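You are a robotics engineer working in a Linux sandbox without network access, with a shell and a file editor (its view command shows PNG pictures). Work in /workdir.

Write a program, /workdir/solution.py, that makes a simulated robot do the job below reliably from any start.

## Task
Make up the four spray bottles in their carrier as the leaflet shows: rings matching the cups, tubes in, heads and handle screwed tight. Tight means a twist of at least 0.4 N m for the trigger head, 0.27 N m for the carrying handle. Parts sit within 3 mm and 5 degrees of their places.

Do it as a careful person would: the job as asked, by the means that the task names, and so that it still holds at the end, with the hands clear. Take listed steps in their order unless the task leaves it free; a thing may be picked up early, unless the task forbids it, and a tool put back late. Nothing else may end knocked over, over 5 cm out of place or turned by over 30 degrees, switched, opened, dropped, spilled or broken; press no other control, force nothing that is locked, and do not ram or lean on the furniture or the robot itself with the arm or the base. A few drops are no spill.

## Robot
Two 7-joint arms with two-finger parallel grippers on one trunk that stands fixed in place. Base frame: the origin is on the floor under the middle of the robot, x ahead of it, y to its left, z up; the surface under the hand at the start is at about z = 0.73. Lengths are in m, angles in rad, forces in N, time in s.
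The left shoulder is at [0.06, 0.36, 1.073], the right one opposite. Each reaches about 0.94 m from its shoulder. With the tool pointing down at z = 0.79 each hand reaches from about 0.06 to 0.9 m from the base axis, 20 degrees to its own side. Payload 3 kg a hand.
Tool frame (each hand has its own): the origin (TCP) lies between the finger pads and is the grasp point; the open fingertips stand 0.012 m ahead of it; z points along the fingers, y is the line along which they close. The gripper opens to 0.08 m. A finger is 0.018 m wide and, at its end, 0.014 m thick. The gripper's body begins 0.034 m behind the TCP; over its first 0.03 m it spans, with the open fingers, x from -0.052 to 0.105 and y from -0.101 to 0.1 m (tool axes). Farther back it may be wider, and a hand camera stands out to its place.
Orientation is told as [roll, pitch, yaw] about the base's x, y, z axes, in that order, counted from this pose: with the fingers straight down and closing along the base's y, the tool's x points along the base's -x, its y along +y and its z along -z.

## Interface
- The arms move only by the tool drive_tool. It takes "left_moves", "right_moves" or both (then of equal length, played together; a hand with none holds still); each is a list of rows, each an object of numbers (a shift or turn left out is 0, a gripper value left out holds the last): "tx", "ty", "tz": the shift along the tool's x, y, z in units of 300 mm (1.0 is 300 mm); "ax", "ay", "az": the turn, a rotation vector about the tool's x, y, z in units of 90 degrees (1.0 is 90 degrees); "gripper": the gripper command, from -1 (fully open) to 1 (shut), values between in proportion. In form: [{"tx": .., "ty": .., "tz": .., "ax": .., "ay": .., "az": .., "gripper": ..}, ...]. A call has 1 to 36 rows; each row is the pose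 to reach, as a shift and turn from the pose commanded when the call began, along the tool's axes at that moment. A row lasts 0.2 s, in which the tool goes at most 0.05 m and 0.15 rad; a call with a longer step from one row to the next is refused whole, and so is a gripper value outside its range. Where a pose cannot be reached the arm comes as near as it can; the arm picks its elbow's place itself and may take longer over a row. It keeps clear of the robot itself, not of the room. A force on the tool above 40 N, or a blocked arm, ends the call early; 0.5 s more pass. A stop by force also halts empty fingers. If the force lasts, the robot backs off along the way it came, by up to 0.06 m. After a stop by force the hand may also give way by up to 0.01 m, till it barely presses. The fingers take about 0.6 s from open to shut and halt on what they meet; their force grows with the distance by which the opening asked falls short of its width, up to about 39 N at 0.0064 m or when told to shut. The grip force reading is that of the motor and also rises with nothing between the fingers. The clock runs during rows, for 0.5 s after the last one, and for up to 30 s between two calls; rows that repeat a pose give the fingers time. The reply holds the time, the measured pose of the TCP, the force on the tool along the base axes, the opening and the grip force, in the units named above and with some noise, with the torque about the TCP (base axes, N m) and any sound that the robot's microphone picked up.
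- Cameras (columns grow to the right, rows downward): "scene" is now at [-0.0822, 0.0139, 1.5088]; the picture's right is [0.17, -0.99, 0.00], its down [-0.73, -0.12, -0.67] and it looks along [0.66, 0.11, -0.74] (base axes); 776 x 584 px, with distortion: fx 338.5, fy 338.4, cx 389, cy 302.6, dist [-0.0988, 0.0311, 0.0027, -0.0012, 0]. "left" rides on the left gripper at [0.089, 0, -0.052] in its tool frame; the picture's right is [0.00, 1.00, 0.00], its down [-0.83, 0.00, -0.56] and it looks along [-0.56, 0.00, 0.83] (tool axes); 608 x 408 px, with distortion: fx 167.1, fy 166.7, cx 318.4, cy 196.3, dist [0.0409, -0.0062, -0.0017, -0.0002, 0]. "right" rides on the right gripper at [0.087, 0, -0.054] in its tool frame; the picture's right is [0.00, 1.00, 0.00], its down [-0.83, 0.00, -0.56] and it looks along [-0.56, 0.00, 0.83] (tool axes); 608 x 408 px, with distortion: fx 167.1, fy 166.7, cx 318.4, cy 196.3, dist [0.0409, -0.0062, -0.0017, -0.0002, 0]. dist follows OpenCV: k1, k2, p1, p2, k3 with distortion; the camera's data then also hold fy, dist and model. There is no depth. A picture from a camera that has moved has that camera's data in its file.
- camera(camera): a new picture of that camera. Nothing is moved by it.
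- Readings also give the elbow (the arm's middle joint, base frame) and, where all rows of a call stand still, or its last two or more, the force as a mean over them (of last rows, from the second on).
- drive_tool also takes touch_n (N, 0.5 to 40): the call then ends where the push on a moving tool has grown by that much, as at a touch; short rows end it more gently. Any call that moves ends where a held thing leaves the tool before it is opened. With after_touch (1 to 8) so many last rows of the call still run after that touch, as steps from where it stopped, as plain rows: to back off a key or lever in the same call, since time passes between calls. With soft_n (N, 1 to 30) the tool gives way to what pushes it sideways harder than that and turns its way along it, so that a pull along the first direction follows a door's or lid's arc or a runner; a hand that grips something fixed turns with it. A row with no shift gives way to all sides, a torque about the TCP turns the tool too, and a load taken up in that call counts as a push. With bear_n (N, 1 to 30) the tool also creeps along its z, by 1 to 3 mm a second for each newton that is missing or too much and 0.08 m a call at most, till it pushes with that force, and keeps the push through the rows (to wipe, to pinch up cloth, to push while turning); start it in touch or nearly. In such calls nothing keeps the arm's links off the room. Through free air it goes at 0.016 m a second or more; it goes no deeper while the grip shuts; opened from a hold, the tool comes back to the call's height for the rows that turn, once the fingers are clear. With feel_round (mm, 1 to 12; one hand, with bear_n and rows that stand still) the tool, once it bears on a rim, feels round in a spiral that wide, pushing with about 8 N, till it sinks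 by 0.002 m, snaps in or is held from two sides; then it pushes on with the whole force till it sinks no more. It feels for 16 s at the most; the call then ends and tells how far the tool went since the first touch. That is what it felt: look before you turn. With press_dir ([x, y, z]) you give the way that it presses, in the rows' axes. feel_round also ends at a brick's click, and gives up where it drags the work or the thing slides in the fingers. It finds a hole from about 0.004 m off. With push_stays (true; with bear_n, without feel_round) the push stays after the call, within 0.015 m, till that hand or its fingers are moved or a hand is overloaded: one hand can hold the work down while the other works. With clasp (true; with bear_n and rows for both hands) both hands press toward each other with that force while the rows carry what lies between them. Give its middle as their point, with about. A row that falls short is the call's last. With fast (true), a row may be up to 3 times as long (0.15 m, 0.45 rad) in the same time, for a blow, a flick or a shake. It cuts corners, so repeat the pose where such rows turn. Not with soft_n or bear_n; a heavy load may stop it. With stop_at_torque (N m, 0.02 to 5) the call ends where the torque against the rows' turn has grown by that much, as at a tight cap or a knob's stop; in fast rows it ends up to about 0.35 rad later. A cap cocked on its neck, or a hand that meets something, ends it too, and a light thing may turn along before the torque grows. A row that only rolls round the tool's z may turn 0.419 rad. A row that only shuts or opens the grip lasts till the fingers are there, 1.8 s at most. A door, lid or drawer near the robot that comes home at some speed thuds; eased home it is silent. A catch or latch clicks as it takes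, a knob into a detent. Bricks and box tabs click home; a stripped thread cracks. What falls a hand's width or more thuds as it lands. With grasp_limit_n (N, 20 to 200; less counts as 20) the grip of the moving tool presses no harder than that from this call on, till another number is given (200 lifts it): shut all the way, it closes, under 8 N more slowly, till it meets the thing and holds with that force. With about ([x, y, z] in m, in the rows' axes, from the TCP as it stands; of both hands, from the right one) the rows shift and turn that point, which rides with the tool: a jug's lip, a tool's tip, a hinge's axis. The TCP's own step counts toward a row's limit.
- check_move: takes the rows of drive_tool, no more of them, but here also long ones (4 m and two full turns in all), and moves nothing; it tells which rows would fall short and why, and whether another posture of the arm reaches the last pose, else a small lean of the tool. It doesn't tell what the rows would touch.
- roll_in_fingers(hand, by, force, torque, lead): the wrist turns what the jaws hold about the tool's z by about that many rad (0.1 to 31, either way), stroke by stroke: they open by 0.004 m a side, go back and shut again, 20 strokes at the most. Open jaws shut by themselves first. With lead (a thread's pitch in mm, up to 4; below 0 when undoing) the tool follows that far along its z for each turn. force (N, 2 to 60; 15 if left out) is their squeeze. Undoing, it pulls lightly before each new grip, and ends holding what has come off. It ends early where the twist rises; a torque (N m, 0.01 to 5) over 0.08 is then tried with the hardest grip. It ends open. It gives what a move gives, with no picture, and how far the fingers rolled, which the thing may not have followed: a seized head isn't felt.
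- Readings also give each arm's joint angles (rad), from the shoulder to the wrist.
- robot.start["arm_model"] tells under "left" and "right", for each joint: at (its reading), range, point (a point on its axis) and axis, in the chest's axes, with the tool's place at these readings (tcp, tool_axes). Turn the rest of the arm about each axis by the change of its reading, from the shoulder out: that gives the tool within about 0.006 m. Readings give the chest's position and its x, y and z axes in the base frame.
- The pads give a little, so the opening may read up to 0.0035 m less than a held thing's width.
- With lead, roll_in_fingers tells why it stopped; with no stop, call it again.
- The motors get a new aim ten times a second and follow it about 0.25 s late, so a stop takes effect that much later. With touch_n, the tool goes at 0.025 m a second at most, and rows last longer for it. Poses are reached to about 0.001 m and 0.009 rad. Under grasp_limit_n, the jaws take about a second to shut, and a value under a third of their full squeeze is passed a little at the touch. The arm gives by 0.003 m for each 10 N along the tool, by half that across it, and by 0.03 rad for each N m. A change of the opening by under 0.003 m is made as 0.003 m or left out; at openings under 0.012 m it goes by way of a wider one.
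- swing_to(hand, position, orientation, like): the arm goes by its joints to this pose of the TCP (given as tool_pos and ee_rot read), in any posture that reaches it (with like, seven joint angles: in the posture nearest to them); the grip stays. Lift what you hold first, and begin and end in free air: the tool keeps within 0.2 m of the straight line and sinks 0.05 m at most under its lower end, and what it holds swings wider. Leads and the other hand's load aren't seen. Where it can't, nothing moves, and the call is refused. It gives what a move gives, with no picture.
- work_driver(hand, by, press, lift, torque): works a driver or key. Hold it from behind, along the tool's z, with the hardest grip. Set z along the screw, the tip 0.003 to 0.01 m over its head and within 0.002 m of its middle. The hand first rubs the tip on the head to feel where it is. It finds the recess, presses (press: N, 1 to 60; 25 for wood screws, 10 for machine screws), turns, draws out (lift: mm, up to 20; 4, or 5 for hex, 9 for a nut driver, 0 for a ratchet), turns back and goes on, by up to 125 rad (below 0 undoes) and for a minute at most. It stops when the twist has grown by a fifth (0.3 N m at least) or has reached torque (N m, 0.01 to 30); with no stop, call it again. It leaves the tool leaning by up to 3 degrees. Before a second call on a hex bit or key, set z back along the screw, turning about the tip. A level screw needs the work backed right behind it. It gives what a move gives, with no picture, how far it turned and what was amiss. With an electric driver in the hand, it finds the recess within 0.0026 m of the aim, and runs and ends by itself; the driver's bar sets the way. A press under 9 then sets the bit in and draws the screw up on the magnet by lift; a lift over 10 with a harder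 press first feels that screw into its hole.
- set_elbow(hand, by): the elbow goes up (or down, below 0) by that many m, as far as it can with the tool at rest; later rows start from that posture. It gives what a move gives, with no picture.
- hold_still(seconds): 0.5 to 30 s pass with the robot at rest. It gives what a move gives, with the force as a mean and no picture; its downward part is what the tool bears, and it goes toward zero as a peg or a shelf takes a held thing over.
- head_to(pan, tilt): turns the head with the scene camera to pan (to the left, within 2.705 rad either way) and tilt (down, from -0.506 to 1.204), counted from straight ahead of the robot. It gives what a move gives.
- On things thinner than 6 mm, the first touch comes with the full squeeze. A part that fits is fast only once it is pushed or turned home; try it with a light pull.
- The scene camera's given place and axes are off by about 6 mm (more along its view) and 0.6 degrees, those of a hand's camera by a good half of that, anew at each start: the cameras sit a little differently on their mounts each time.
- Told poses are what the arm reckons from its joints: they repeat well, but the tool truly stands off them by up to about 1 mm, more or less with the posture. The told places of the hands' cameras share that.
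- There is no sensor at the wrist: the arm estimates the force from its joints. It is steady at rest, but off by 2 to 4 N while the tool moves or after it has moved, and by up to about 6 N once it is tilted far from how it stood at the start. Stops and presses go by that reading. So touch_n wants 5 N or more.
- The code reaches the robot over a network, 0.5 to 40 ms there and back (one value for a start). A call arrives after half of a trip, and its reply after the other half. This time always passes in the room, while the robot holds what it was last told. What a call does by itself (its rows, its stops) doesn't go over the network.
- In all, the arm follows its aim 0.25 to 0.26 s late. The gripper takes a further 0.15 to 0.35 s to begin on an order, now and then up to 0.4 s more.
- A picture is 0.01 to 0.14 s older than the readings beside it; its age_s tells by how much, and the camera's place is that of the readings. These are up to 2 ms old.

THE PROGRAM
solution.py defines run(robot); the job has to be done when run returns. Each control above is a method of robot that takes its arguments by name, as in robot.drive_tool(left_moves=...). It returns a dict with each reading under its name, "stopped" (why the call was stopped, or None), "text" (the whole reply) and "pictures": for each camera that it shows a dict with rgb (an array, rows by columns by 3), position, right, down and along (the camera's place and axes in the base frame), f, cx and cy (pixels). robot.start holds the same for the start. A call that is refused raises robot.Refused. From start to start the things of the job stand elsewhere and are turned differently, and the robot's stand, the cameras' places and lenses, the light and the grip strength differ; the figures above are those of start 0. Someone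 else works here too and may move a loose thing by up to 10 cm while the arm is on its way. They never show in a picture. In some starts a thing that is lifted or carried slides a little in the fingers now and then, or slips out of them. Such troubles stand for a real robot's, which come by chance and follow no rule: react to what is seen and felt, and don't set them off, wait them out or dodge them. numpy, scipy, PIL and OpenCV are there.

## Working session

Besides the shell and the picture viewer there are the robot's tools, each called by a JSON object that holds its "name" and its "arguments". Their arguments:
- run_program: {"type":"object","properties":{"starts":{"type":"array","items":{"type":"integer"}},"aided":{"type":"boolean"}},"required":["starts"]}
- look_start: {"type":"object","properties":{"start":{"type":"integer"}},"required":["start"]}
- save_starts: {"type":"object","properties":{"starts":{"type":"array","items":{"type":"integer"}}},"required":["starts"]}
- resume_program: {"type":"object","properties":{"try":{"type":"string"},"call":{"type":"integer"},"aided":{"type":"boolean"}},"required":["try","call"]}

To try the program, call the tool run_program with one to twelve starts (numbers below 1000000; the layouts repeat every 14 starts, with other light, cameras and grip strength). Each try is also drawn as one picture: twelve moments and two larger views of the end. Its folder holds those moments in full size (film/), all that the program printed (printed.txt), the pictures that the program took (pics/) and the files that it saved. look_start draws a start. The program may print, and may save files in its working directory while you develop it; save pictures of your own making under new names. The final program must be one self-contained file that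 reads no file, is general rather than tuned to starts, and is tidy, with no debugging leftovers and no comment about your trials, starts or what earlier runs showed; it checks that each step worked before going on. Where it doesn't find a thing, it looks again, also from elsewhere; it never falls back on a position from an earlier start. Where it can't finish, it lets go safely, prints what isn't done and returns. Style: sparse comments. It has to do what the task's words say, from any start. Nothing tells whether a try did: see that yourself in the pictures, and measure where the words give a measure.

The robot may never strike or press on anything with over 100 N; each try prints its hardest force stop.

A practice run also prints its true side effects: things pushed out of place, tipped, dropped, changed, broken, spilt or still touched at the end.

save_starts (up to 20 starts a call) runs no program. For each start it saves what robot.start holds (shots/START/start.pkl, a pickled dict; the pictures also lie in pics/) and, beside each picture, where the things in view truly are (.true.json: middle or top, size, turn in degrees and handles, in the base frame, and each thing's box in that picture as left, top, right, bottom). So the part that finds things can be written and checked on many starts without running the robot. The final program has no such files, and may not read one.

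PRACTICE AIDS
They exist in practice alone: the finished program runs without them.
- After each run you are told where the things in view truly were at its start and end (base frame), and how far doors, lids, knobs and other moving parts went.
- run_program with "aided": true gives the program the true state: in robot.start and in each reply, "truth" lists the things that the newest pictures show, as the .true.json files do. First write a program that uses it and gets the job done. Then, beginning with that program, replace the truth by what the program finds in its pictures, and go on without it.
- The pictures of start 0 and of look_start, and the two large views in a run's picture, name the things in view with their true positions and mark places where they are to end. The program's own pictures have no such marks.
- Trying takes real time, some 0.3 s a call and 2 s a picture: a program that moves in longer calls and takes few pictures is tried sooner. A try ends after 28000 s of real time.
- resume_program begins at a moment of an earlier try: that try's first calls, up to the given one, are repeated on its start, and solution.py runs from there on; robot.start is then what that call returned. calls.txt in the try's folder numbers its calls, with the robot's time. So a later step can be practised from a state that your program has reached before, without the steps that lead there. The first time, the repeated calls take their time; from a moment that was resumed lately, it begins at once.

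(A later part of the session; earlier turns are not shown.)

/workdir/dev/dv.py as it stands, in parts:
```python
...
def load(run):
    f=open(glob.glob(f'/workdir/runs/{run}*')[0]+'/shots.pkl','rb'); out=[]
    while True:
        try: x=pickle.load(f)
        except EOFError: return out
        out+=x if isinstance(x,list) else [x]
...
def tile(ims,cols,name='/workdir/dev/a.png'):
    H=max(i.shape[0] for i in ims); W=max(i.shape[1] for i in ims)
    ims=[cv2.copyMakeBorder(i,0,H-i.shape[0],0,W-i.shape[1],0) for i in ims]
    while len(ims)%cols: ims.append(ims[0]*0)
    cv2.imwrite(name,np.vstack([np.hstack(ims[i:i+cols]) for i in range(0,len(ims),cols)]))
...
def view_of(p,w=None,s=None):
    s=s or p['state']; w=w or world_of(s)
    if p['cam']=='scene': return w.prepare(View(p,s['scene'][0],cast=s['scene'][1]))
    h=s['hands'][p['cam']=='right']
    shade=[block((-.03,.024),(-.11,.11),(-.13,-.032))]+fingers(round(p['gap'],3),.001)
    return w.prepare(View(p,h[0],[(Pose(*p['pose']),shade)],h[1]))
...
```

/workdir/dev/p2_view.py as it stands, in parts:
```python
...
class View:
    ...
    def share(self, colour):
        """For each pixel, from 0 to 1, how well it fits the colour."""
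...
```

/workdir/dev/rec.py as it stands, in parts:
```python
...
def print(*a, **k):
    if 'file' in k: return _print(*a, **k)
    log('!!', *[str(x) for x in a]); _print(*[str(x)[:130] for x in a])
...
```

```bash
cd /workdir; cat dev/p7_rig.py
```

```text
class Trouble(Exception):
    """Something went otherwise than planned."""


class Misjudged(Trouble):
    """A close look calls for a new plan; nothing has been touched."""


def eye_at(eye, yaw, pitch=0):
    R = rot(Z * yaw * DEG) @ rot(Y * pitch * DEG) @ DOWN
    return Pose(eye - R @ LENS.p, R)


def creep(start, goal, step):
    n = int(norm(goal.p - start.p) / step) + 1
    return [start.toward(goal, (i + 1) / n) for i in range(n)]


def arc(pose, axis, start, end, step=.13, pitch=0.0):
    """Poses turned about the upright through axis, following a thread of that pitch."""
    return [pose.turned(Z * a, axis).shifted(Z * pitch * (a - start) / (2 * np.pi))
            for a in np.linspace(start, end, int(abs(end - start) / step) + 2)[1:]]


SET = [(HANDLE, 1), (TUBE, 4), (HEAD, 4)] + [(ring, 1) for ring in RINGS.values()] + [(BOTTLE, 4)]
SURE = .48
OUTLOOKS = {'left': [(-.15, .22), (.05, .28), (0, .5)], 'right': [(-.15, -.03), (-.15, -.3), (.02, -.28)]}


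class Rig:
    """Both hands and the cameras, with what is known of the place."""

    def __init__(self, robot):
        self.link = Link(robot)
        self.hands = [Hand(self.link, side) for side in SIDES]
        self.world, self.mount, self.cast, self.first, self.wary = None, np.zeros(6), np.ones(3), None, True

    def other(self, hand):
        return self.hands[hand is self.hands[0]]

    def room(self, hand, work=(), but=()):
        other = self.other(hand)
        return Room(self.world, work, but, arm_things(other, other.pose, other.joints, other.gap))

    def check(self, hand, stopped=None):
        """Raises Trouble if the held part is gone or the move was stopped."""
        if hand.load and (hand.gap < hand.taken.grip.width - .004 or 'left the tool' in hand.link.reading['text']):
            log('SLIP', hand.load.kind.name, hand.pose.p, hand.gap, stopped)
            name, hand.load = hand.load.kind.name, None
            raise Trouble(f'the {name} slipped out of the fingers')
        if stopped:
            raise Trouble(f'the {hand.side} hand was stopped: {stopped}')

    def line(self, hand, goal, within=.0015, pace=.5, **options):
        self.check(hand, hand.line(goal, within, pace, **options))

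    def follow(self, hand, steps, gap):
        """Drives along a route, slowly where it is narrow or bends."""
        path, _, rooms = zip(*steps)
        ways = unit(np.diff([pose.p for pose in path], axis=0))
        bends = np.r_[1, np.sum(ways[1:] * ways[:-1], 1), 1] < .7
        pace = np.clip(np.array(rooms) / .03, .3, .75 if hand.load else 1) * np.where(bends, .6, 1)
        self.check(hand, hand.drive(eased(path, np.minimum(pace[1:], pace[:-1])), gap))

    def travel(self, hand, goal, seed, gap=None, alone=True, drift=.25):
        """Takes the hand to a pose, in a posture within drift of one near seed, clear of all that is known."""
        if alone:
            self.park(self.other(hand))
        room, q = self.room(hand), hand.chain.solve([goal], seed)[0][0]
        body = pieces(hand.gap, hand.load.kind, hand.hold) if hand.load else pieces(max(hand.gap, gap or 0))
        floor = BOARD_Z + .19 if not hand.load and norm(flat(goal.p - hand.pose.p)) > .04 else 0
        for number, steps in enumerate(routes(hand, room, body, (hand.pose, hand.joints), (goal, q), floor)):
            stops = steps and swings(hand, room, body, steps, drift)
            log('route', number, steps and len(steps), stops)
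            if stops is not None and hand.reaches([step[0] for step in steps[1:]]):
                for first, last in zip([0] + stops, stops + [len(steps) - 1]):
                    if last > first:
                        self.follow(hand, steps[first:last + 1], gap)
                    if stops and stops[0] == last:
                        self.check(hand, hand.swing(steps[stops.pop(0)][1]))
                log('arrived', hand.joints, q)
                return hand.off(goal) > .004 and self.line(hand, goal)
        hand.shunned.append(goal)
        raise Trouble(f'the {hand.side} hand finds no way')

    def park(self, hand):
        if hand.off(hand.rest) > .02:
            self.travel(hand, hand.rest, hand.rest_joints, alone=False, drift=.7)

    def look(self, hand):
        return self.world.prepare(hand.look())

    def scene(self):
        return View(self.link.picture('scene'), self.mount, cast=self.cast)

    def look_at(self, hand, point, height, back=.12, yaw=0):
        """A view down on the point, or None if the hand can't get there."""
        options = [(turn, pitch, nearer) for turn in (0, 30, -30, 60, -60) for pitch in (10, -5, -20) for nearer in (0, .08, .16)]
        poses = [eye_at(point + Z * height - heading((yaw + turn) * DEG) * (back + nearer), yaw + turn, pitch) for turn, pitch, nearer in options]
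        costs = [(abs(turn) + abs(pitch - 10)) * DEG / 2 + 4 * nearer for turn, pitch, nearer in options]
        for _, i, q in cheapest(hand, Room(self.world), poses, costs, lambda i: [(poses[i], pieces(WIDEST + .02))], count=2):
            try:
                self.travel(hand, poses[i], q, WIDEST, drift=.7)
                return self.look(hand)
            except Trouble:
                pass

    def find_bearings(self):
        """Finds the carrier and the leaflet, and how the cameras sit on their mounts."""
        for hand in self.hands:
            hand.line(Pose(level(hand.pose.p, max(1.15, hand.pose.p[2])), DOWN), .01, gap=WIDEST)
            hand.line(hand.rest, .01)
            hand.swing(hand.rest_joints)
        for pan, down in ((0, .85), (.25, .8), (-.25, .8), (0, 1.0)):
            self.link.call('head_to', pan=pan, tilt=down)
            scene = self.scene()
            self.world = find_carrier(scene)
            if self.world:
                break
        else:
            raise Trouble('the carrier is not to be seen')
        world, stations, views = self.world, [], []
        self.cast = world.cast(scene)
        scene.balance(self.cast)
        for hand in self.hands:
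            middle, shots = world.station.p, []
            above = hand.nearer(Pose(level(middle - .05 * X, 1.1), DOWN))
            self.line(hand, above, .01, 1)
            for eye, yaw in (((-.03, -.08, .26), 70), ((-.03, .08, .26), -70), ((-.08, 0, .25), 0)):
                self.line(hand, hand.nearer(eye_at(middle + eye, yaw)), .01, 1)
                shots.insert(0, hand.look())
            hand.cast = world.cast(shots[0])
            for view in shots:
                view.balance(hand.cast)
            hand.mount, world.station, agreement = calibrate_hand(world, shots, hand.pose, hand.gap)
            log('calibrated', hand.side, hand.mount, world.station.p, agreement)
            if agreement < .4:
                raise Trouble('the cups are not where they seemed to be')
            stations, views = stations + [world.station], views + shots
            self.line(hand, above, .01, 1)
            self.line(hand, hand.rest, .01, 1)
        world.station = stations[0].toward(stations[1], .5)
        world.station.p[2] = BOARD_Z
        self.mount = calibrate_scene(world, scene)
        world.leaflet = find_leaflet(world, [scene] + views)
        world.parts = [Part(kind, world.station * Pose(place), 'home') for kind, place in HOMES]

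    def look_round(self, height, yaw):
        views = []
        for hand in self.hands:
            views += [self.look_at(hand, self.world.station([x, y, 0]), height, yaw=yaw) for x, y in OUTLOOKS[hand.side]]
            self.park(hand)
        return [self.world.prepare(self.scene())] + [view for view in views if view]

    def stands_at(self, kind, pose, state, views):
        """The part of that kind that is seen standing there, or None."""
        turns = all_round(UPRIGHT, 1 if kind.round else 4 if kind is HANDLE else 12, np.pi if kind is HANDLE else 2 * np.pi)
        found, agreement = max((verify(self.world, Part(kind, pose * Pose(R=R), state), views, .003) for R in turns), key=lambda found: found[1])
        if kind is TUBE and state == 'fitted':
            agreement *= whiteness(self.world, Part(kind, found), views)
        log('stands', kind.name, state, found.p - pose.p, agreement)
        if agreement > (.46 if state == 'fitted' and kind not in (BOTTLE, TUBE) else .36) and norm(found.p - pose.p) < .007:
            return Part(kind, found, state)

    def compared(self, views):
        """Those views that have their like in the first survey, told what is new since."""
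        earlier, then = self.first
        moved = [part.thing for some, others in ((then, self.world.parts), (self.world.parts, then)) for part in some
                 if not any(part.kind is other.kind and part.kind.distance(part.pose, other.pose) < .004 for other in others)]
        pairs = [(view, before) for view in views for before in earlier if norm(view.pose(.1 * Z) - before.pose(.1 * Z)) < .01]
        for view, before in pairs:
            view.compare(before, moved)
        return [view for view, _ in pairs]

    def find_loose(self, views, state, least, phantoms):
        """Adds the missing parts that the views show; gives those of them that want a closer look."""
        world, search, doubtful = self.world, None, []
        for kind, count in SET:
            while world.count(kind) < count:
                search = search or Search(world, views)
                part, score, agreement = search.best(kind, state, phantoms)
                log('found', kind.name, state, part and part.middle, part and part.pose.z, score, agreement)
                if score < .42 or agreement < least + .13 * (kind is TUBE):
                    break
                if state == 'stray' or kind is TUBE or agreement < SURE:
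                    doubtful.append(part)
                world.parts.append(part)
                search.cover(*part.thing)
        return doubtful

    def inspect(self, part):
        """Fits a part to close views from three sides; tells whether it is really there."""
        world, hand = self.world, self.hands[int(part.middle[1] < 0)]
        height = .19 if world.count(BOTTLE) == 4 else .26
        views = [view for yaw in (-50, 0, 50) for view in [self.look_at(hand, part.middle, height, .07, yaw)] if view]
        self.park(hand)
        part.pose, agreement = settle(world, part, views) if views else (part.pose, 1)
        log('inspect', part.kind.name, part.state, part.middle, part.pose.z, len(views), agreement)
        return agreement > .5 + .13 * (part.kind is TUBE)

    def find_missing(self, views, state, least):
        phantoms = []
        for _ in range(2):
            wrong = [part for part in self.find_loose(views, state, least, phantoms) if not self.inspect(part)]
            phantoms, self.world.parts = phantoms + wrong, [part for part in self.world.parts if part not in wrong]
            if not wrong:
                break

    def keep_fitted(self, views):
        """Forgets all parts but the fitted ones, and of these the top ones that are neither seen nor screwed on."""
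        fitted, kept = [part for part in self.world.parts if part.state == 'fitted'], []
        while fitted:
            part = fitted.pop()
            self.world.parts = fitted + kept
            covered = any(norm(flat(other.pose.p - part.pose.p)) < .012 for other in kept)
            seen = not covered and self.stands_at(part.kind, part.pose, 'fitted', views)
            if seen and not part.kind.round:
                part.pose = seen.pose
            if seen or covered or part.done:
                kept.insert(0, part)
        self.world.parts = kept

    def survey(self, open_seats=list):
        """Finds the parts anew; open_seats() lists (kind, pose) where one may have come to sit."""
        world, views = self.world, []
        for height, yaw in ((.36, 0), (.34, 35), (.34, -35)):
            views += self.look_round(height, yaw)
            self.keep_fitted(views)
            places = [(kind, world.station * Pose(place), 'home') for kind, place in HOMES] + [(kind, pose, 'fitted') for kind, pose in open_seats()]
            for kind, pose, state in places:
                if world.count(kind) < dict(SET)[kind] and not world.fitted(kind, pose.p):
                    world.parts += filter(None, [self.stands_at(kind, pose, state, views)])
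            self.find_missing(views, 'loose', SURE)
            if self.first:
                self.find_missing(self.compared(views), 'stray', .38)
            self.find_missing(views, 'loose', .3)
            if all(world.count(kind) == count for kind, count in SET):
                break
        self.first = self.first or (views[:7], [copy(part) for part in world.parts])

    def confirm(self, hand, part):
        """Looks at a part from where the hand is and corrects its pose; at a first try, also sees that its neighbours are still there."""
        world, view = self.world, self.look(hand)
        pose, agreement = verify(world, part, [view], .004, .03, (10, 7, 5, 3, 2, 1.5))
        log('confirm', part.kind.name, pose(part.kind.middle), pose(part.kind.middle) - part.middle, rotvec(pose.R @ part.pose.R.T) / DEG, agreement)
        if agreement < (.25 if part.state == 'fitted' else .34) or part.state == 'fitted' and norm(pose.p - part.pose.p) > .007:
            if not part.done:
                world.parts.remove(part)
            raise Trouble(f'the {part.kind.name} is not where it should be')
        on_stud = part.kind is HANDLE and part.state == 'fitted'
        part.pose = Pose(level(world.station.p, pose.p[2]), align(pose.z, Z) @ pose.R) if on_stud else pose
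        for other in world.parts if self.wary else ():
            if other.state == 'loose' and other is not part and is_gone(world, other, view):
                raise Trouble(f'a {other.kind.name} has been moved')
        return view

    def close_on(self, pick, look=True, alone=True):
        """Brings the fingers round a part and shuts them."""
        hand, part, grip = pick.hand, pick.part, pick.grip

        def give_up(why, trouble=Trouble):
            hand.shunned.append(pick.tool)
            raise trouble(why)

        self.travel(hand, backed(pick.tool, grip.stand_off), pick.q, grip.opening, alone=alone)
        if look:
            before = pick.tool
            self.confirm(hand, part)
            if norm(pick.tool.p - before.p) > .005:
                self.line(hand, backed(pick.tool, grip.stand_off))
                self.confirm(hand, part)
            least = room_along(hand, Room(self.world, [part.thing]), approach(pick.tool, grip, 0), pick.q)
            log('room', least, hand.joints, pick.q)
            if least < -.002 * self.world.care:
                give_up(f'the {part.kind.name} lies otherwise than it seemed', Misjudged)
        if abs(hand.gap - grip.opening) > .003:
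            hand.grip(grip.opening)
        self.line(hand, backed(pick.tool, min(.03, grip.stand_off)), .001)
        hand.taken = pick
        stopped = hand.line(pick.tool, .001, .12, touch_n=8)
        log('at grip', part.kind.name, hand.pose.p - pick.tool.p, stopped)
        if stopped and hand.off(pick.tool) > .003:
            give_up(f'the fingers met something on their way to the {part.kind.name}')
        gap = hand.grip(0)
        log('gap', gap, grip.width)
        if abs(gap - grip.width) > .003:
            give_up(f'the fingers did not close on the {part.kind.name} as expected')

    def pick_up(self, pick):
        hand, part = pick.hand, pick.part
        self.close_on(pick)
        self.world.parts.remove(part)
        hand.load, hand.hold = part, pick.grip.pose.inv()
        self.line(hand, hand.pose.shifted(Z * lift_of(part)), .005, .3)

    def release(self, hand, by=None):
        """Opens the fingers, and backs them out the way they came."""
        grip, hand.taken, hand.load = hand.taken.grip, None, None
        hand.grip(grip.opening)
        self.line(hand, backed(hand.pose, by or grip.stand_off), .005, .3)

    def hover(self, hand, seat):
        """Carries the held part to where the camera sees both it and the seat; gives the tool's pose for the seat."""
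        for care in (self.world.care, .4):
            self.world.care = care
            plan = plan_place(hand, hand.load.kind, hand.hold, hand.taken.grip.opening, seat, self.room(hand, seat.work))
            if plan:
                self.travel(hand, backed(plan[1].shifted(Z * seat.hover), LOOK_BACK), plan[2])
                return plan[1]
        hand.shunned.append(hand.taken.tool)
        raise Trouble(f'the {hand.load.kind.name} can not be put in place as it is held')

    def sight(self, hand, seat, tool):
        """Sees how the part lies in the fingers and where the seat is; gives the tool's pose that brings them together."""
        view, kind, shift = self.look(hand), hand.load.kind, 0 * X
        hold, agreement = refine_hold(view, hand.pose, kind, hand.hold)
        log('hold', kind.name, (hold.p - hand.hold.p), rotvec(hold.R @ hand.hold.R.T) / DEG, agreement)
        if agreement > .35:
            hand.hold = hold
        if seat.marks:
            others = [part.thing for part in self.world.parts if part.kind is not BOTTLE and all(part.pose is not pose for pose, _ in seat.marks)]
            shift, agreement = refine_marks(view, seat.marks, others + [(hand.pose * hand.hold, kind.solids)])
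            log('marks', shift, agreement)
        R = tool.R @ hand.hold.R
        return Pose(seat.pose.p + flat(shift) * (agreement > .3), align(R[:, 2], seat.pose.z) @ R) * hand.hold.inv()

    def line_up(self, hand, seat):
        """Brings the held part over the seat by sight; gives the tool's pose for the seat."""
        for _ in range(3):
            planned = self.hover(hand, seat)
            tool = self.sight(hand, seat, planned)
            if norm(tool.p - planned.p) < .006 and norm(rotvec(tool.R @ planned.R.T)) < 4 * DEG:
                break
        self.line(hand, tool.shifted(Z * seat.hover), .005, .3)
        return tool

    def lower(self, hand, depth):
        """Lowers the held part till it touches, and lets go."""
        hand.drive(creep(hand.pose, hand.pose.shifted(-Z * depth), .003), touch_n=6)
        hand.load.pose, hand.load.state = hand.pose * hand.hold, 'loose'
        self.world.parts.append(hand.load)
        self.release(hand)

    def lay_down(self, hand, seat):
        part = hand.load
        self.line_up(hand, seat)
        self.lower(hand, seat.hover + .004)
        part.pose = seat.pose

    def insert(self, hand, seat, tool):
        """Lowers the held part into the seat by touch; tells whether it went all the way."""
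        start = tool.shifted(Z * (seat.entry + .004))
        self.line(hand, start, .0006, .3)
        entered, nearly = tool.shifted(Z * (seat.entry - .004)), tool.shifted(Z * min(.004, seat.entry - .004))
        rows = creep(start, entered, .002) + creep(entered, nearly, .005) + creep(nearly, tool.shifted(Z * (seat.play[0] - .004)), .0015)
        touched = hand.drive(rows, touch_n=7)
        left = hand.pose.p[2] - tool.p[2]
        log('insert', left, hand.pose.p - tool.p, hand.read('ft_force'), touched)
        self.check(hand)
        if touched and seat.play[0] < left < seat.play[1]:
            return True
        self.line(hand, Pose(level(hand.pose.p, start.p[2]), hand.pose.R), .005, .3)
        if not touched and hand.load.kind is not HANDLE:
            raise Trouble(f'the {hand.load.kind.name} meets nothing at its place')
        return False

    def put(self, hand, seat):
        """Sets the held part on the seat, looking again and feeling round where it doesn't go in; keeps hold of it."""
        for reach, count in ((0, 0), (.0016, 6), (.003, 9)):
            tool = self.line_up(hand, seat)
            for offset in [0 * X, *circle(reach, 0, count)]:
                if self.insert(hand, seat, tool.shifted(offset)):
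                    part, pose, hand.load = hand.load, hand.pose * hand.hold, None
                    part.pose, part.state = Pose(level(pose.p, seat.pose.p[2]), align(pose.z, Z) @ pose.R), 'fitted'
                    self.world.parts.append(part)
                    return part
            self.line(hand, tool.shifted(Z * seat.hover), .005, .3)
        hand.shunned += [hand.taken.tool, tool]
        raise Trouble(f'the {hand.load.kind.name} does not go into its place')

    def push(self, hand, poses, q):
        """Sets the shut fingertips down and draws them along, as far as they go easily."""
        self.travel(hand, backed(poses[0], .05), q, 0.0)
        hand.shunned.append(poses[0])
        if not hand.line(poses[0], .001, .12, touch_n=6) or hand.off(poses[0]) < .003:
            hand.drive(eased(poses, .12), touch_n=10)
        self.line(hand, backed(hand.pose, .05), .005, .3)

    def clear_hands(self):
        """Lays down or lets go of whatever the hands have, a held part where it came from if it can."""
        for hand in self.hands:
            if hand.load:
                try:
                    self.lay_down(hand, Seat(hand.load.pose, lift_of(hand.load) - .012, [(self.world.station, RACK)], False))
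                except Trouble:
                    if hand.load:
                        self.lower(hand, hand.pose.p[2] - BOARD_Z)
            if hand.taken:
                self.release(hand)
```

```bash
cd /workdir; cat dev/p8_job.py; cat dev/rec.py dev/lg.sh dev/dv.py dev/ed.py dev/x1.py
```

```text
HEAD_PITCH, HANDLE_PITCH = .003, .00125
HEAD_TWIST, HANDLE_TWIST = .8, .62


class Job(Rig):
    """The leaflet's steps."""

    def layers(self, i):
        return BOTTLE, RINGS[self.world.colours[i]], TUBE, HEAD

    def part(self, kind, i):
        """The part of that kind that is fitted at cup i, or None."""
        return self.world.fitted(kind, self.world.station(0 * X if kind is HANDLE else CUP_PLACES[i]))

    def seat(self, kind, i):
        world = self.world
        if kind is BOTTLE:
            pose, entry, marks = world.cups()[i][0], CUP_HEIGHT, world.cups()
        elif kind is HANDLE:
            pose, entry, marks = world.station * Pose(Z * .035), .012, world.cups()
        else:
            bottle, ring, tube_ = (self.part(below, i) for below in self.layers(i)[:3])
            height, entry = {TUBE: (.012, .139), HEAD: (.144, .023)}.get(kind, (.1205, .031))
            middle = tube_.pose(.14 * Z) if tube_ else bottle.pose.p
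            pose = Pose(level(middle, bottle.pose.p[2] + height), world.station.R)
            marks = [ring.thing if ring else (bottle.pose, plain(BOTTLE)[1:])] + ([(tube_.pose, plain(TUBE)[2:])] if tube_ else [])
        play = {BOTTLE: (-.006, .022), TUBE: (-.006, .012), HANDLE: (-.0025, .0045)}.get(kind, (-.006, .0045))
        return Seat(pose, entry, world.under(Part(kind, pose)), marks=marks, play=play)

    def open_seats(self):
        """Where a part could sit next, as (kind, pose)."""
        kinds = [next((kind for kind in self.layers(i) if not self.part(kind, i)), HANDLE) for i in range(4)]
        return [(kind, self.seat(kind, i).pose) for i, kind in enumerate(kinds)]

    def due(self):
        """The steps that remain, in the leaflet's order, each as its name, its method, the kind of part and the cup."""
        steps, after = [], {HEAD: (self.run_down, self.tighten, self.aim_nozzle), HANDLE: (self.screw_handle,)}
        order = [(BOTTLE, i) for i in (1, 0, 3, 2)] + [(self.layers(i)[n], i) for n in (1, 2, 3) for i in range(4)] + [(HANDLE, 0)]
        for kind, i in order:
            part, where = self.part(kind, i), '' if kind is HANDLE else f' at the {self.world.colours[i]} cup'
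            methods = [self.fit] * (not part) + [step for step in after.get(kind, ()) if not part or step.__name__ not in part.done]
            steps += [(f'{step.__name__.replace("_", " ")}: {kind.name}{where}', step, kind, i) for step in methods]
        return steps

    def work(self):
        """Takes the steps in turn; after any trouble it frees the hands and looks over the desk anew."""
        failures, unsure = {}, False
        while self.due():
            name, step, kind, i = self.due()[0]
            self.wary, self.world.care = name not in failures, 1.0
            try:
                if unsure:
                    self.clear_hands()
                    self.survey(self.open_seats)
                    unsure = False
                    continue
                self.take(step, kind, i)
                for hand in self.hands:
                    hand.shunned.clear()
            except (Trouble, self.link.robot.Refused) as trouble:
                print(f'{name}: {trouble}')
                failures[name] = failures.get(name, 0) + 1
                unsure = not isinstance(trouble, Misjudged) or failures[name] % 3 == 0 or any(hand.taken for hand in self.hands)
                if failures[name] > 9:
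                    return

    def take(self, step, kind, i):
        if step == self.fit:
            return self.fit(kind, i)
        part = self.part(kind, i)
        step(part)
        part.done.add(step.__name__)

    def shift(self, parts, seat):
        """Lays one of the parts where it can be taken to the seat from; tells whether there was a way."""
        plan = next(filter(None, (plan_shift(self.world, self.hands, part, seat) for part in parts)), None)
        if plan:
            log('shift', plan[0].part.kind.name, plan[1].pose.p)
            self.pick_up(plan[0])
            self.lay_down(plan[0].hand, plan[1])
            if plan[0].part.kind is TUBE and not self.inspect(plan[0].part):
                raise Trouble('the dip tube has rolled away')
        return bool(plan)

    def choose_pick(self, parts, seat):
        """A pick that takes one of the parts to the seat, a stray one first; if need be, it or the handle is moved first."""
        groups = [[part] for part in parts if part.state == 'stray'] + [parts]
        for group, care in product(groups, (1.0, .4)):
            self.world.care = care
            pick = plan_transfer(self.world, self.hands, group, seat)
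            pick = pick or self.shift(group, seat) and plan_transfer(self.world, self.hands, group, seat)
            if pick:
                return pick
        for part in parts:
            plan = part.kind is not BOTTLE and part.middle[2] < BOARD_Z + .04 and plan_push(self.world, self.hands, part)
            if plan:
                log('push', part.kind.name, plan[0].side, plan[1][0].p, plan[1][0].z, plan[1][-1].p)
                self.push(*plan)
                raise Trouble('it had to be pushed clear first')
        standing = [part for part in self.world.parts if part.kind is HANDLE and part.state == 'home' and part not in parts
                    and any(norm(flat(part.middle - other.middle)) < .35 for other in parts)]
        if self.shift(standing, self.seat(HANDLE, 0)):
            return self.choose_pick(parts, seat)
        raise Trouble('no hand can take one')

    def fit(self, kind, i):
        parts, seat = [part for part in self.world.parts if part.kind is kind and part.state != 'fitted'], self.seat(kind, i)
        if not parts:
            raise Trouble('none is to be seen')
        pick = self.choose_pick(parts, seat)
        log('pick', kind.name, pick.hand.side, pick.part.middle, pick.grip.lean, pick.grip.width, pick.cost, self.world.care)
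        self.pick_up(pick)
        part = self.put(pick.hand, seat)
        self.release(pick.hand)
        view = self.confirm(pick.hand, part)
        if kind is TUBE:
            ring = self.part(self.layers(i)[1], i)
            ring.pose = verify(self.world, ring, [view], .002, .03)[0]

    def grip_to_turn(self, part, grips, worth):
        """Grips a standing part in the way whose sweep is worth most; gives the hand and its least and greatest turn."""
        part.pose = Pose(part.pose.p, align(part.pose.z, Z) @ part.pose.R)
        options = [(pick, min(steps) * SWEEP, max(steps) * SWEEP) for hand in self.hands
                   for pick, steps in plan_turns(self.world, hand, part, grips)]
        if not options:
            raise Trouble(f'no hand can turn the {part.kind.name}')
        pick, low, high = max(options, key=lambda o: worth(o[1], o[2]) - .5 * o[0].cost)
        log('turn grip', pick.hand.side, pick.grip.lean, low / DEG, high / DEG)
        self.close_on(pick)
        return pick.hand, low, high

    def note_turn(self, hand, part):
        """Notes where the hand has turned a part to."""
        pose = hand.pose * hand.taken.grip.pose.inv()
        part.pose = Pose(level(part.pose.p, pose.p[2]), align(pose.z, Z) @ pose.R)

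    def run_down(self, head):
        """Screws a head down: pressed, the bottle stands still; eased, it turns back with the head."""
        hand, low, high = self.grip_to_turn(head, FLATS, lambda low, high: min(high - low, 4))
        start, axis, at, turned, sunk, sinking = hand.pose, head.pose.p, 0, 0, 0, True
        resumed = 'started' in head.done
        head.done.add('started')
        while turned < 830 * DEG or (sinking and sunk < .005 and turned < 1700 * DEG):
            eased_, pressed = start.shifted(Z * (.001 - sunk)), start.shifted(-Z * (.005 + sunk))
            rows = arc(eased_, axis, at, at) * 2 + arc(eased_, axis, at, high) + arc(eased_, axis, high, high)
            rows += arc(pressed, axis, high, high) * 2 + arc(pressed, axis, high, low, pitch=HEAD_PITCH)
            self.check(hand, hand.drive(rows, loaded=True))
            gain = start.p[2] - hand.pose.p[2] - sunk
            at, turned, sunk, sinking = low, turned + high - low, sunk + max(0, gain), gain > HEAD_PITCH * (high - low) / (6 * np.pi)
            log('stroke', turned / DEG, sunk, hand.read('ft_force'), hand.read('torque'), hand.gap)
        hand.drive([start.turned(Z * at, axis).shifted(-Z * sunk)] * 2, loaded=True)
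        self.note_turn(hand, head)
        head.pose.p[2] = self.world.fitted(BOTTLE, head.pose.p).pose.p[2] + .138
        self.release(hand)
        if sunk < .003 and not resumed:
            raise Trouble('the head does not screw down')

    def turn_head(self, head, yaw):
        """Turns a head to that bearing; its bottle goes along."""
        for _ in range(8):
            turn = wrap(yaw - bearing(head.pose.R[:, 0]))
            if abs(turn) < 3 * DEG:
                return
            ways = lambda low, high: [(abs(way - np.clip(way, low, high)), np.clip(way, low, high)) for way in (turn, turn - np.sign(turn) * 2 * np.pi)]
            hand, low, high = self.grip_to_turn(head, FLATS, lambda low, high: -4 * min(ways(low, high))[0])
            turn = wrap(yaw - bearing(head.pose.R[:, 0]))
            rows = arc(hand.pose.shifted(Z * .001), head.pose.p, 0, min(ways(low, high))[1])
            self.check(hand, hand.drive(rows[:1] + rows + [rows[-1]] + [rows[-1].shifted(-Z * .001)]))
            self.note_turn(hand, head)
            self.release(hand)
        raise Trouble('the head can not be turned that far')

    def tighten(self, head):
        """One hand holds the bottle while the other twists the head."""
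        holder, twister = next(plan_tightening(self.world, self.hands, self.world.fitted(BOTTLE, head.pose.p), head), (None, None))
        if not holder:
            raise Trouble('the hands can not both get at the bottle')
        log('tighten', holder.hand.side, holder.grip.lean, bearing(-holder.tool.z) / DEG, bearing(twister.part.pose.R[:, 0]) / DEG, twister.grip.lean)
        self.turn_head(head, bearing(twister.part.pose.R[:, 0]))
        twister.part, hand = head, twister.hand
        self.close_on(holder, look=False)
        self.close_on(twister, alone=False)
        start = hand.pose
        for _ in range(8):
            if self.twist_head(hand, start, head.pose.p):
                self.note_turn(hand, head)
                for each in (hand, holder.hand):
                    self.release(each)
                    self.park(each)
                return
            holder.hand.grip(holder.grip.opening)
            self.check(hand, hand.drive(eased([hand.aim, start], .5), loaded=True))
            holder.hand.grip(0)
        head.done.discard('run_down')
        raise Trouble('the head does not come tight')

    def twist_head(self, hand, start, axis):
        """One short stroke, by small steps once the twist rises; tells whether both hands then feel the head tight."""
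        zero, twists = self.link.twists(), []
        hand.drive(arc(start, axis, 0, -TWIST, 2 * DEG), loaded=True, stop_at_torque=.6)
        at = min(rotvec(hand.aim.R @ start.R.T)[2], -DEG)
        while True:
            felt = {side: twist - zero[side] for side, twist in self.link.twists().items()}
            twists.append((felt[hand.side] - felt[self.other(hand).side]) / 2)
            log('twist', at / DEG, twists[-1], felt)
            tight = sum(twists[-2:]) > 2 * HEAD_TWIST or twists[-1] > 1.3 * HEAD_TWIST
            if tight or at < -TWIST + DEG and (twists[-1] < HEAD_TWIST or at < -TWIST - 4 * DEG):
                return tight
            self.check(hand, hand.drive(arc(start, axis, at, at - 3 * DEG, 2 * DEG), loaded=True))
            at -= 3 * DEG

    def aim_nozzle(self, head):
        """Points the nozzle sideways away from the carrier, as far as the hands can."""
        station = self.world.station
        for _ in range(3):
            try:
                return self.turn_head(head, bearing(station.R[:, 1] * station.inv()(head.pose.p)[1]))
            except Trouble as trouble:
                print('aiming a nozzle:', trouble)
                self.clear_hands()

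    def screw_handle(self, handle):
        """Turns the handle, half a turn or so a grip; the carrier's nest holds against it."""
        for _ in range(20):
            hand, low, _ = self.grip_to_turn(handle, BAR_GRIPS, lambda low, high: -low)
            handle.done.add('started')
            tight = self.turn_till_tight(hand, handle.pose.p, low)
            self.note_turn(hand, handle)
            self.release(hand)
            if tight:
                return
        raise Trouble('the handle does not come tight')

    def turn_till_tight(self, hand, axis, end):
        """Turns clockwise, at most to the angle end; where the twist seems to rise, goes on by small steps and reads it at rest."""
        start, zero, at, twists = hand.pose.shifted(-Z * .002), self.link.twists()[hand.side], 0, []
        hand.drive([start] * 2)
        while at > end + DEG:
            slowly = twists and (len(twists) < 3 or np.mean(twists[-3:]) > .22)
            to, before = max(end, at - 2 * DEG) if slowly else end, hand.aim
            rows = arc(start.shifted(Z * HANDLE_PITCH * at / (2 * np.pi)), axis, at, to, .06, HANDLE_PITCH)
            stopped = hand.drive(rows, loaded=True, **({} if slowly else {'stop_at_torque': .4}))
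            self.check(hand, stopped and 'torque' not in stopped and stopped)
            at -= (.2 - rotvec(hand.aim.R @ before.R.T)[2]) % (2 * np.pi) - .2
            twists = (twists if slowly else []) + [self.link.twists()[hand.side] - zero]
            log('handle', at / DEG, hand.pose.p, hand.read('ft_force'), zero, twists[-1], hand.gap, stopped and 'stop')
            if sum(twists[-2:]) > 2 * HANDLE_TWIST:
                return True
        return False


def run(robot):
    job, left = Job(robot), ['everything']
    try:
        job.find_bearings()
        job.survey()
        job.work()
        left = [step[0] for step in job.due()]
    except (Trouble, robot.Refused) as trouble:
        print('stopping:', trouble)
    try:
        job.clear_hands()
        for hand in job.hands:
            job.park(hand)
    except (Trouble, robot.Refused) as trouble:
        print('the hands are not clear:', trouble)
    print('not done: ' + '; '.join(left) if left else 'done')


import pickle, time, os, traceback
np.set_printoptions(precision=4, suppress=True, linewidth=250)
CALLS = [0]; T0 = time.time(); LINK = []; TAG = ['']; KEEP = True
KINDS = {k.name: k for k, _ in SET}
def log(*a):
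    f = lambda x: round(float(x), 4) if isinstance(x, (float, np.floating)) else {k: f(v) for k, v in x.items()} if isinstance(x, dict) else x[:130] if isinstance(x, str) else x
    print(f'[{CALLS[0]} p{NPIC[0]} t{LINK[0].reading["t"]:.0f}]', *map(f, a), flush=True, file=LOG)
NPIC = [0]; LOG = open('log.txt', 'a'); _print = print
def print(*a, **k):
    if 'file' in k: return _print(*a, **k)
    log('!!', *[str(x) for x in a]); _print(*[str(x)[:130] for x in a])
class Counting:
    def __init__(s, r): s.r = r; s.start = r.start; s.Refused = r.Refused
    def __getattr__(s, n):
        def call(**k):
            CALLS[0] += 1
            return getattr(s.r, n)(**k)
        return call
def _rec(self, camera):
    r = self.robot.camera(camera=camera); pic = dict(r['pictures'][camera]); rd = self.reading
    pic.update(cam=camera, truth=r.get('truth'), tag=TAG[0], t=rd['t'], reading={k: v for k, v in rd.items() if k not in ('pictures', 'arm_model', 'text', 'truth')})
    if camera != 'scene':
        pic['pose'] = (np.array(rd[camera + '_tool_pos']), Rotation.from_euler('xyz', rd[camera + '_ee_rot']).as_matrix() @ DOWN); pic['gap'] = rd[camera + '_finger_gap']
    pic['state'] = state(JOB[0])
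    if KEEP: pickle.dump(pic, open('shots.pkl', 'ab'))
    NPIC[0] += 1
    return pic
Link.picture = _rec
JOB = []
def state(job):
    w = job.world
    if not w: return None
    P = lambda p: (p.p.copy(), p.R.copy())
    return dict(call=CALLS[0], station=P(w.station), colours=w.colours, leaflet=[P(p) for p, _ in w.leaflet], parts=[(p.kind.name, P(p.pose), p.state) for p in w.parts],
                done=[set(p.done) for p in w.parts], scene=(job.mount, job.cast),
                hands=[(h.mount, h.cast, h.load and h.load.kind.name, h.hold and P(h.hold)) for h in job.hands])
def restore(job, s, shots):
    w = job.world = World(Pose(*s['station']), s['colours'])
    w.leaflet = [(Pose(*p), m) for p, m in zip(s['leaflet'], (LEAFLET, LEAFLET_FOOT))]
    w.parts = [Part(KINDS[k], Pose(*p), st) for k, p, st in s['parts']]
    for p, d in zip(w.parts, s['done']): p.done = d
    job.mount, job.cast = s['scene']
    for h, v in zip(job.hands, s['hands']): h.mount, h.cast = v[:2]
    if len(shots) > 14:
        mk = lambda p: View(p, job.mount, cast=job.cast) if p['cam'] == 'scene' else View(p, s['hands'][p['cam'] == 'right'][0], cast=s['hands'][p['cam'] == 'right'][1])
        job.first = [mk(p) for p in shots[7:14]], [Part(KINDS[k], Pose(*p), st) for k, p, st in shots[14]['state']['parts']]
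        for p in shots[:15]: pickle.dump(p, open('shots.pkl', 'ab'))
        NPIC[0] = 15
_init = Job.__init__
def _jinit(self, robot):
    _init(self, robot); JOB[:] = [self]; LINK[:] = [self.link]
Job.__init__ = _jinit
_take = Job.take; STEP = [0]
class Enough(BaseException): pass
def _p(self, step, kind, i):
    TAG[0] = f'{step.__name__} {kind.name} {i}'
    log('=== step', STEP[0], TAG[0], 'cpu %.0f wall %.0f' % (time.process_time(), time.time() - T0))
    pickle.dump((STEP[0], state(self), self.link.robot.start['arm_model']), open('states.pkl', 'ab')); STEP[0] += 1
    if STEP[0] > LAST: raise Enough
    return _take(self, step, kind, i)
Job.take = _p
_run = run; RESUME = None; LAST = 999
def run(robot):
    import warnings; warnings.simplefilter('ignore')
    if RESUME:
        import glob
        d = glob.glob(f'/workdir/runs/{RESUME[0]}*')[0]; f = open(d + '/states.pkl', 'rb'); g = open(d + '/shots.pkl', 'rb')
        while True:
            n, s, model = pickle.load(f)
            if n == RESUME[1]: break
        shots = [pickle.load(g) for _ in range(15)]
        robot.start.setdefault('arm_model', model)
        STEP[0] = n; CALLS[0] = s['call']
        Job.find_bearings = lambda self: restore(self, s, shots)
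        _survey = Job.survey
        def first(self): Job.survey = _survey
        Job.survey = first
    try: _run(Counting(robot))
    except Enough: pass
    log('end', 'cpu %.0f wall %.0f' % (time.process_time(), time.time() - T0))

#!/bin/bash
# lg.sh run_start [from-pattern] [lines] [width]
grep -v "\] home\|\] stands\|\] found\|\] track\|\] arrived\|\] elbow\|\] at grip.*None" /workdir/runs/$1/log.txt | sed -n "/${2:-.}/,\$p" | head -${3:-40} | sed 's/stopped in row \([0-9]*\) ([a-z]* hand): the force on the tool changed.*/touch \1/; s/  */ /g; s/\(room [-0-9.]*\).*/\1/; s/\([ []-\?\)0\./\1./g; s/^.[0-9]* //' | cut -c1-${4:-150}
import os
os.environ['OMP_NUM_THREADS']='1'; os.environ['OPENBLAS_NUM_THREADS']='1'
import glob,pickle,json,time,sys
for f in sorted(glob.glob('/workdir/dev/p[0-9]*_*.py')): exec(compile(open(f).read(),f,'exec'))
np.set_printoptions(precision=4,suppress=True,linewidth=200)
CAR={0:(.65,.05),1:(.65,.05),2:(.6,.05),6:(.6,.05),3:(.75,-.05),4:(.65,0),5:(.7,0),7:(.55,.05),8:(.5,0),9:(.6,-.1),12:(.6,-.1),10:(.65,-.05),11:(.65,-.05),13:(.75,0)}
def load(run):
    f=open(glob.glob(f'/workdir/runs/{run}*')[0]+'/shots.pkl','rb'); out=[]
    while True:
        try: x=pickle.load(f)
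        except EOFError: return out
        out+=x if isinstance(x,list) else [x]
def overlay(v,uv,sc=4,pad=12,flip=False,size=None,text=None):
    if not isinstance(uv,list): uv=[uv]
    a=np.vstack(uv)
    b=[max(0,int(a[:,0].min())-pad),max(0,int(a[:,1].min())-pad),min(int(v.size[0]),int(a[:,0].max())+pad),min(int(v.size[1]),int(a[:,1].max())+pad)] if len(a) else [0,0,608,408]
    if b[2]-b[0]<5 or b[3]-b[1]<5: b=[0,0,608,408]
    if size: sc=size/max(b[2]-b[0],b[3]-b[1])
    im=cv2.resize(np.clip(v.rgb[b[1]:b[3],b[0]:b[2],::-1]*1.25,0,255).astype(np.uint8),None,fx=sc,fy=sc,interpolation=cv2.INTER_CUBIC)
    cols=[(0,255,255),(255,0,255),(255,255,0),(0,0,255)]
    for i,u in enumerate(uv):
        for q in np.clip((u-b[:2]+0.5)*sc-0.5,-999,9999): cv2.circle(im,(int(round(q[0]*16)),int(round(q[1]*16))),14,cols[i%4],-1,cv2.LINE_AA,4)
    im=im[::-1,::-1].copy() if flip else im
    if text: cv2.putText(im,text,(3,14),0,0.45,(0,255,255),1,cv2.LINE_AA)
    return im
def tile(ims,cols,name='/workdir/dev/a.png'):
    H=max(i.shape[0] for i in ims); W=max(i.shape[1] for i in ims)
    ims=[cv2.copyMakeBorder(i,0,H-i.shape[0],0,W-i.shape[1],0) for i in ims]
    while len(ims)%cols: ims.append(ims[0]*0)
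    cv2.imwrite(name,np.vstack([np.hstack(ims[i:i+cols]) for i in range(0,len(ims),cols)]))
def fit_shape(x,sigma,sights,reaches,verbose=True):
    """like fit, but solids may depend on x: residual by nearest outline point"""
    x=np.array(x,float); sigma=np.array(sigma,float); mean=x.copy()
    for reach in reaches:
        marks=[]
        for view,pose,solids,others in sights(x):
            P,uv,n,col=contour(view,pose,solids,others); off,ok=find_edges(view,uv,n,col,reach)
            P=P[ok]
            # bind each point to the closest hull edge of its solid, or to a bore circle
            binds=[]
            best=np.full(len(P),1e9); B=np.zeros((len(P),4))
            for k,s in enumerate(solids):
                a=s.verts[s.edges[:,2]]; d=s.verts[s.edges[:,3]]-a
                t=np.clip(np.einsum('pej,ej->pe',P[:,None]-a,d)/np.sum(d*d,1),0,1); dist=np.linalg.norm(a+t[...,None]*d-P[:,None],axis=2); j=dist.argmin(1) if len(P) else np.zeros(0,int); r=np.arange(len(P)); m=dist[r,j]<best
                best[m]=dist[r,j][m]; B[m]=np.c_[np.full(len(P),k),s.edges[j,2],s.edges[j,3],t[r,j]][m]
                if s.bore:
                    for w in (1,2):
                        dd=np.hypot(np.hypot(P[:,0],P[:,1])-s.bore[0],P[:,2]-s.bore[w]); m=dd<best; best[m]=dd[m]; B[m]=np.c_[np.full(len(P),k),np.full(len(P),-w),np.zeros(len(P)),np.arctan2(P[:,1],P[:,0])][m]
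            marks.append((B,n[ok],(uv+off[:,None]*n)[ok]))
        def misses(y,split=False):
            out=[]
            for (view,pose,solids,_),(B,n,e) in zip(sights(y),marks):
                P=np.zeros((len(B),3))
                for k,s in enumerate(solids):
                    m=(B[:,0]==k)&(B[:,1]>=0); b=B[m]; P[m]=s.verts[b[:,1].astype(int)]*(1-b[:,3:])+s.verts[b[:,2].astype(int)]*b[:,3:]
                    for w in (1,2):
                        m=(B[:,0]==k)&(B[:,1]==-w)
                        if m.any(): P[m]=np.c_[s.bore[0]*np.cos(B[m,3]),s.bore[0]*np.sin(B[m,3]),np.full(m.sum(),s.bore[w])]
                out.append(np.sum((view.project(pose(P))-e)*n,1))
            return out if split else np.concatenate(out)
        r=misses(x); J=np.stack([(misses(x+1e-3*sigma*e)-r)/1e-3 for e in np.eye(len(x))],1); step=np.zeros(len(x))
        for scale in np.geomspace(reach,max(.4,reach/4),5):
            w=1/(1+((r+J@step)/scale)**2)/(4*max(.4,reach/4)**2); H=J.T@(J*w[:,None])+np.eye(len(x)); step=-np.linalg.solve(H,J.T@(w*r)+(x-mean)/sigma)
        x=x+step*sigma; r=misses(x)
        if verbose: print(reach,len(r),'med',round(np.median(abs(r)),3),'in',round(np.mean(abs(r)<.8),2))
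    sights(x)
    return x,sigma*np.sqrt(np.diag(np.linalg.inv(H))),misses(x,True),marks
def log(*a): pass
KINDS={k.name:k for k,_ in SET}
def world_of(s):
    w=World(Pose(*s['station']),s['colours'])
    w.leaflet=[(Pose(*p),m) for p,m in zip(s['leaflet'],(LEAFLET,LEAFLET_FOOT))]
    w.parts=[Part(KINDS[k],Pose(*p),st) for k,p,st in s['parts']]
    return w
def view_of(p,w=None,s=None):
    s=s or p['state']; w=w or world_of(s)
    if p['cam']=='scene': return w.prepare(View(p,s['scene'][0],cast=s['scene'][1]))
    h=s['hands'][p['cam']=='right']
    shade=[block((-.03,.024),(-.11,.11),(-.13,-.032))]+fingers(round(p['gap'],3),.001)
    return w.prepare(View(p,h[0],[(Pose(*p['pose']),shade)],h[1]))
def held(p):
    h=p['state']['hands'][p['cam']=='right']; return KINDS[h[2]],Pose(*h[3])
def sub(f,a,b):
    s=open(f).read(); assert s.count(a)==1,(f,s.count(a),a); open(f,'w').write(s.replace(a,b))
def between(f,a,b,new):
    s=open(f).read(); i=s.index(a); j=s.index(b,i); open(f,'w').write(s[:i]+new+s[j:])
RESUME=('027_start53',8); LAST=10
_work=Job.work
def _w(self):
    self.survey(self.open_seats); _work(self)
Job.work=_w
_cp=Job.choose_pick
def _choose(self,parts,seat):
    down=[p for p in parts if p.kind is TUBE and p.state!='home']
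    return _cp(self,down or parts,seat)
Job.choose_pick=_choose
```

```bash
cd /workdir; grep -n "" runs/031_start100/log.txt | sed -n '/fit yellow/,$p' | grep -v "route\|arrived" | head -60 | cut -c1-170
```

```text
207:[233 p48 t352] === step 9 fit yellow ring 3 cpu 41 wall 347
208:[233 p48 t352] pick yellow ring left [0.3633 0.2723 0.7457] 42 0.0405 0.883 1.0
211:[236 p49 t356] confirm yellow ring [0.3635 0.2726 0.7465] [0.0002 0.0003 0.0008] [0.2541 1.7429 2.1257] 0.7917
212:[236 p49 t356] room 0.0104 [ 0.326  0.096 -0.068  2.751  0.133  0.588  0.138] [ 0.2872  0.2854 -0.0001  2.7603  0.2136  0.3881  0.0738]
213:[238 p49 t360] at grip yellow ring [ 0.0004 -0.0003  0.0003] None
214:[239 p49 t362] gap 0.04 0.0405
217:[243 p50 t368] hold yellow ring [-0.      0.001  -0.0002] [-1.8593 -4.2304  0.6594] 0.5245
218:[243 p50 t368] marks [ 0.0002 -0.0009  0.    ] 0.9153
221:[246 p51 t370] hold yellow ring [-0.0008  0.0005  0.0007] [ 0.1094 -0.7236 -0.1875] 0.5874
222:[246 p51 t370] marks [ 0.0003 -0.0013  0.    ] 0.9851
223:[250 p51 t378] insert 0.0016 [ 0.0002 -0.0003  0.0016] [ 0.2 -2.9  1. ] stopped in row 16 (left hand): the force on the tool changed by as much as was asked; the comm
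224:[253 p52 t380] confirm yellow ring [0.5383 0.0034 0.8737] [-0.0006  0.001   0.    ] [-0.0038 -0.0028  0.0622] 0.2472
225:[253 p52 t380] !! fit: yellow ring at the yellow cup: the yellow ring is not where it should be
242:[276 p59 t401] stands red ring fitted [-0.0009 -0.0003  0.0017] 0.8155
243:[276 p59 t401] stands green ring fitted [-0.0006  0.0005  0.0017] 0.7548
244:[276 p59 t401] stands blue ring fitted [-0.0011 -0.0004  0.0016] 0.773
245:[276 p59 t401] stands bottle fitted [ 0.0016  0.0006 -0.0003] 0.2741
246:[276 p59 t401] stands handle home [-0.0014 -0.0005 -0.0002] 0.8584
247:[276 p59 t401] stands dip tube home [-0.0001 -0.0014  0.0008] 0.6667
248:[276 p59 t401] stands dip tube home [-0.0008 -0.      0.0007] 0.7454
249:[276 p59 t401] stands dip tube home [-0.001   0.0011  0.0004] 0.7954
250:[276 p59 t401] stands dip tube home [-0.0004 -0.0003  0.0007] 0.7784
251:[276 p59 t401] stands bottle fitted [ 0.0013  0.0016 -0.0003] 0.25
252:[276 p59 t401] found trigger head loose [ 0.4882 -0.2629  0.7549] [ 0.915   0.3774 -0.1427] 0.6724 0.8602
253:[276 p59 t401] found trigger head loose [ 0.5387 -0.4001  0.7457] [-0.9143 -0.389  -0.1128] 0.6761 0.7481
254:[276 p59 t401] found trigger head loose [ 0.5468 -0.0993  0.7555] [-0.574  -0.8058 -0.146 ] 0.5702 0.6393
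255:[276 p59 t401] found trigger head loose [0.4556 0.0345 0.755 ] [-0.0451 -0.9985 -0.0303] 0.528 0.6982
256:[276 p59 t401] found yellow ring loose [ 0.7121 -0.1566  0.7365] [0. 0. 1.] 0.2323 0.0
257:[276 p59 t401] found bottle loose [0.9557 0.4528 0.7567] [-0.8923  0.4514  0.0057] 0.3271 0.0729
258:[276 p59 t401] found yellow ring stray [0.5369 0.0041 0.8758] [ 0.0235 -0.0019  0.9997] 0.8234 0.7545
259:[276 p59 t401] found bottle stray [0.5378 0.0026 0.8225] [-0.0052  0.0134  0.9999] 1.5342 0.7642
268:[287 p62 t431] inspect yellow ring stray [0.5373 0.004  0.8757] [-0.0127 -0.0019  0.9999] 3 0.6704
277:[298 p65 t442] inspect bottle stray [0.5384 0.0037 0.8239] [-0.016  -0.0021  0.9999] 3 0.6273
278:[298 p65 t442] === step 10 fit bottle 3 cpu 66 wall 439
279:[298 p65 t442] pick bottle left [0.5384 0.0037 0.8239] 0 0.0235 0.4868 1.0
282:[301 p66 t446] confirm bottle [0.5378 0.0047 0.8245] [-0.0007  0.0011  0.0006] [-0.8537  0.1891 -0.9509] 0.6189
283:[301 p66 t446] room 0.0005 [ 0.836  0.286 -0.197  2.035  0.056  0.813 -0.438] [ 0.6431  0.3863 -0.0001  2.0574 -0.0176  0.6865 -0.3871]
284:[303 p66 t450] at grip bottle [ 0.0001 -0.001   0.0001] None
285:[304 p66 t451] gap 0.0405 0.0235
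286:[304 p66 t451] !! fit: bottle at the yellow cup: the fingers did not close on the bottle as expected
303:[329 p73 t473] stands red ring fitted [-0.0009 -0.0004  0.0016] 0.7961
304:[329 p73 t473] stands green ring fitted [-0.0006  0.0007  0.0018] 0.7013
305:[329 p73 t473] stands blue ring fitted [-0.001  -0.0002  0.0015] 0.7754
306:[329 p73 t473] stands handle home [-0.0017 -0.0009  0.0002] 0.8436
307:[329 p73 t473] stands dip tube home [-0.0002 -0.0011  0.0011] 0.6938
308:[329 p73 t473] stands dip tube home [-0.001   0.0001  0.0008] 0.7941
309:[329 p73 t473] stands dip tube home [-0.0015  0.0013  0.0006] 0.7789
310:[329 p73 t473] stands dip tube home [-0.0008  0.0001  0.0009] 0.7376
311:[329 p73 t473] stands bottle fitted [ 0.0013  0.0022 -0.0002] 0.2924
312:[329 p73 t473] found trigger head loose [ 0.4882 -0.2629  0.7549] [ 0.9161  0.3754 -0.1405] 0.6806 0.8697
313:[329 p73 t473] found trigger head loose [ 0.5386 -0.3999  0.7459] [-0.9128 -0.3917 -0.1156] 0.6729 0.7556
314:[329 p73 t473] found trigger head loose [0.4556 0.0345 0.7551] [-0.0431 -0.9986 -0.0322] 0.5312 0.7159
315:[329 p73 t473] found trigger head loose [ 0.5468 -0.0993  0.7554] [-0.5748 -0.8061 -0.1412] 0.5694 0.6273
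316:[329 p73 t473] found yellow ring loose [ 0.7121 -0.1566  0.7365] [0. 0. 1.] 0.232 0.0
317:[329 p73 t473] found bottle loose [0.9588 0.4556 0.7567] [-0.8621  0.5067  0.0095] 0.3189 0.0837
318:[329 p73 t473] found yellow ring stray [0.5379 0.0046 0.8759] [ 0.0305 -0.0086 -0.9995] 0.7427 0.7155
319:[329 p73 t473] found bottle stray [0.5377 0.0028 0.8231] [-0.0012  0.0072  1.    ] 1.5668 0.7511
328:[340 p76 t504] inspect yellow ring stray [0.5382 0.0047 0.8757] [ 0.0389 -0.0275 -0.9989] 3 0.6491
337:[352 p79 t518] inspect bottle stray [0.5385 0.0034 0.823 ] [-0.0084  0.0014  1.    ] 3 0.5805
338:[352 p79 t518] === step 11 fit bottle 3 cpu 89 wall 514
```

```bash
cd /workdir/dev; cat > a1.py <<'E'
from dv import *
S=load('031_start100')
ims=[]
for i in (48,49,50,51):
    p=S[i]; print(i,p['cam'],p['tag'])
    v=view_of(p)
    im=np.clip(v.rgb[...,::-1],0,255).astype(np.uint8)
    ims.append(im); ims.append(cv2.cvtColor((v.share('yellow')*255).astype(np.uint8),cv2.COLOR_GRAY2BGR))
    print(p['state']['hands'][0][1],p['state']['hands'][1][1])
tile(ims[2:],2)
E
python3 a1.py
```

```text
48 left fit yellow ring 3
[0.7953 0.7821 0.7397] [0.7292 0.7257 0.6883]
49 left fit yellow ring 3
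[0.7953 0.7821 0.7397] [0.7292 0.7257 0.6883]
50 left fit yellow ring 3
[0.7953 0.7821 0.7397] [0.7292 0.7257 0.6883]
51 left fit yellow ring 3
[0.7953 0.7821 0.7397] [0.7292 0.7257 0.6883]
```

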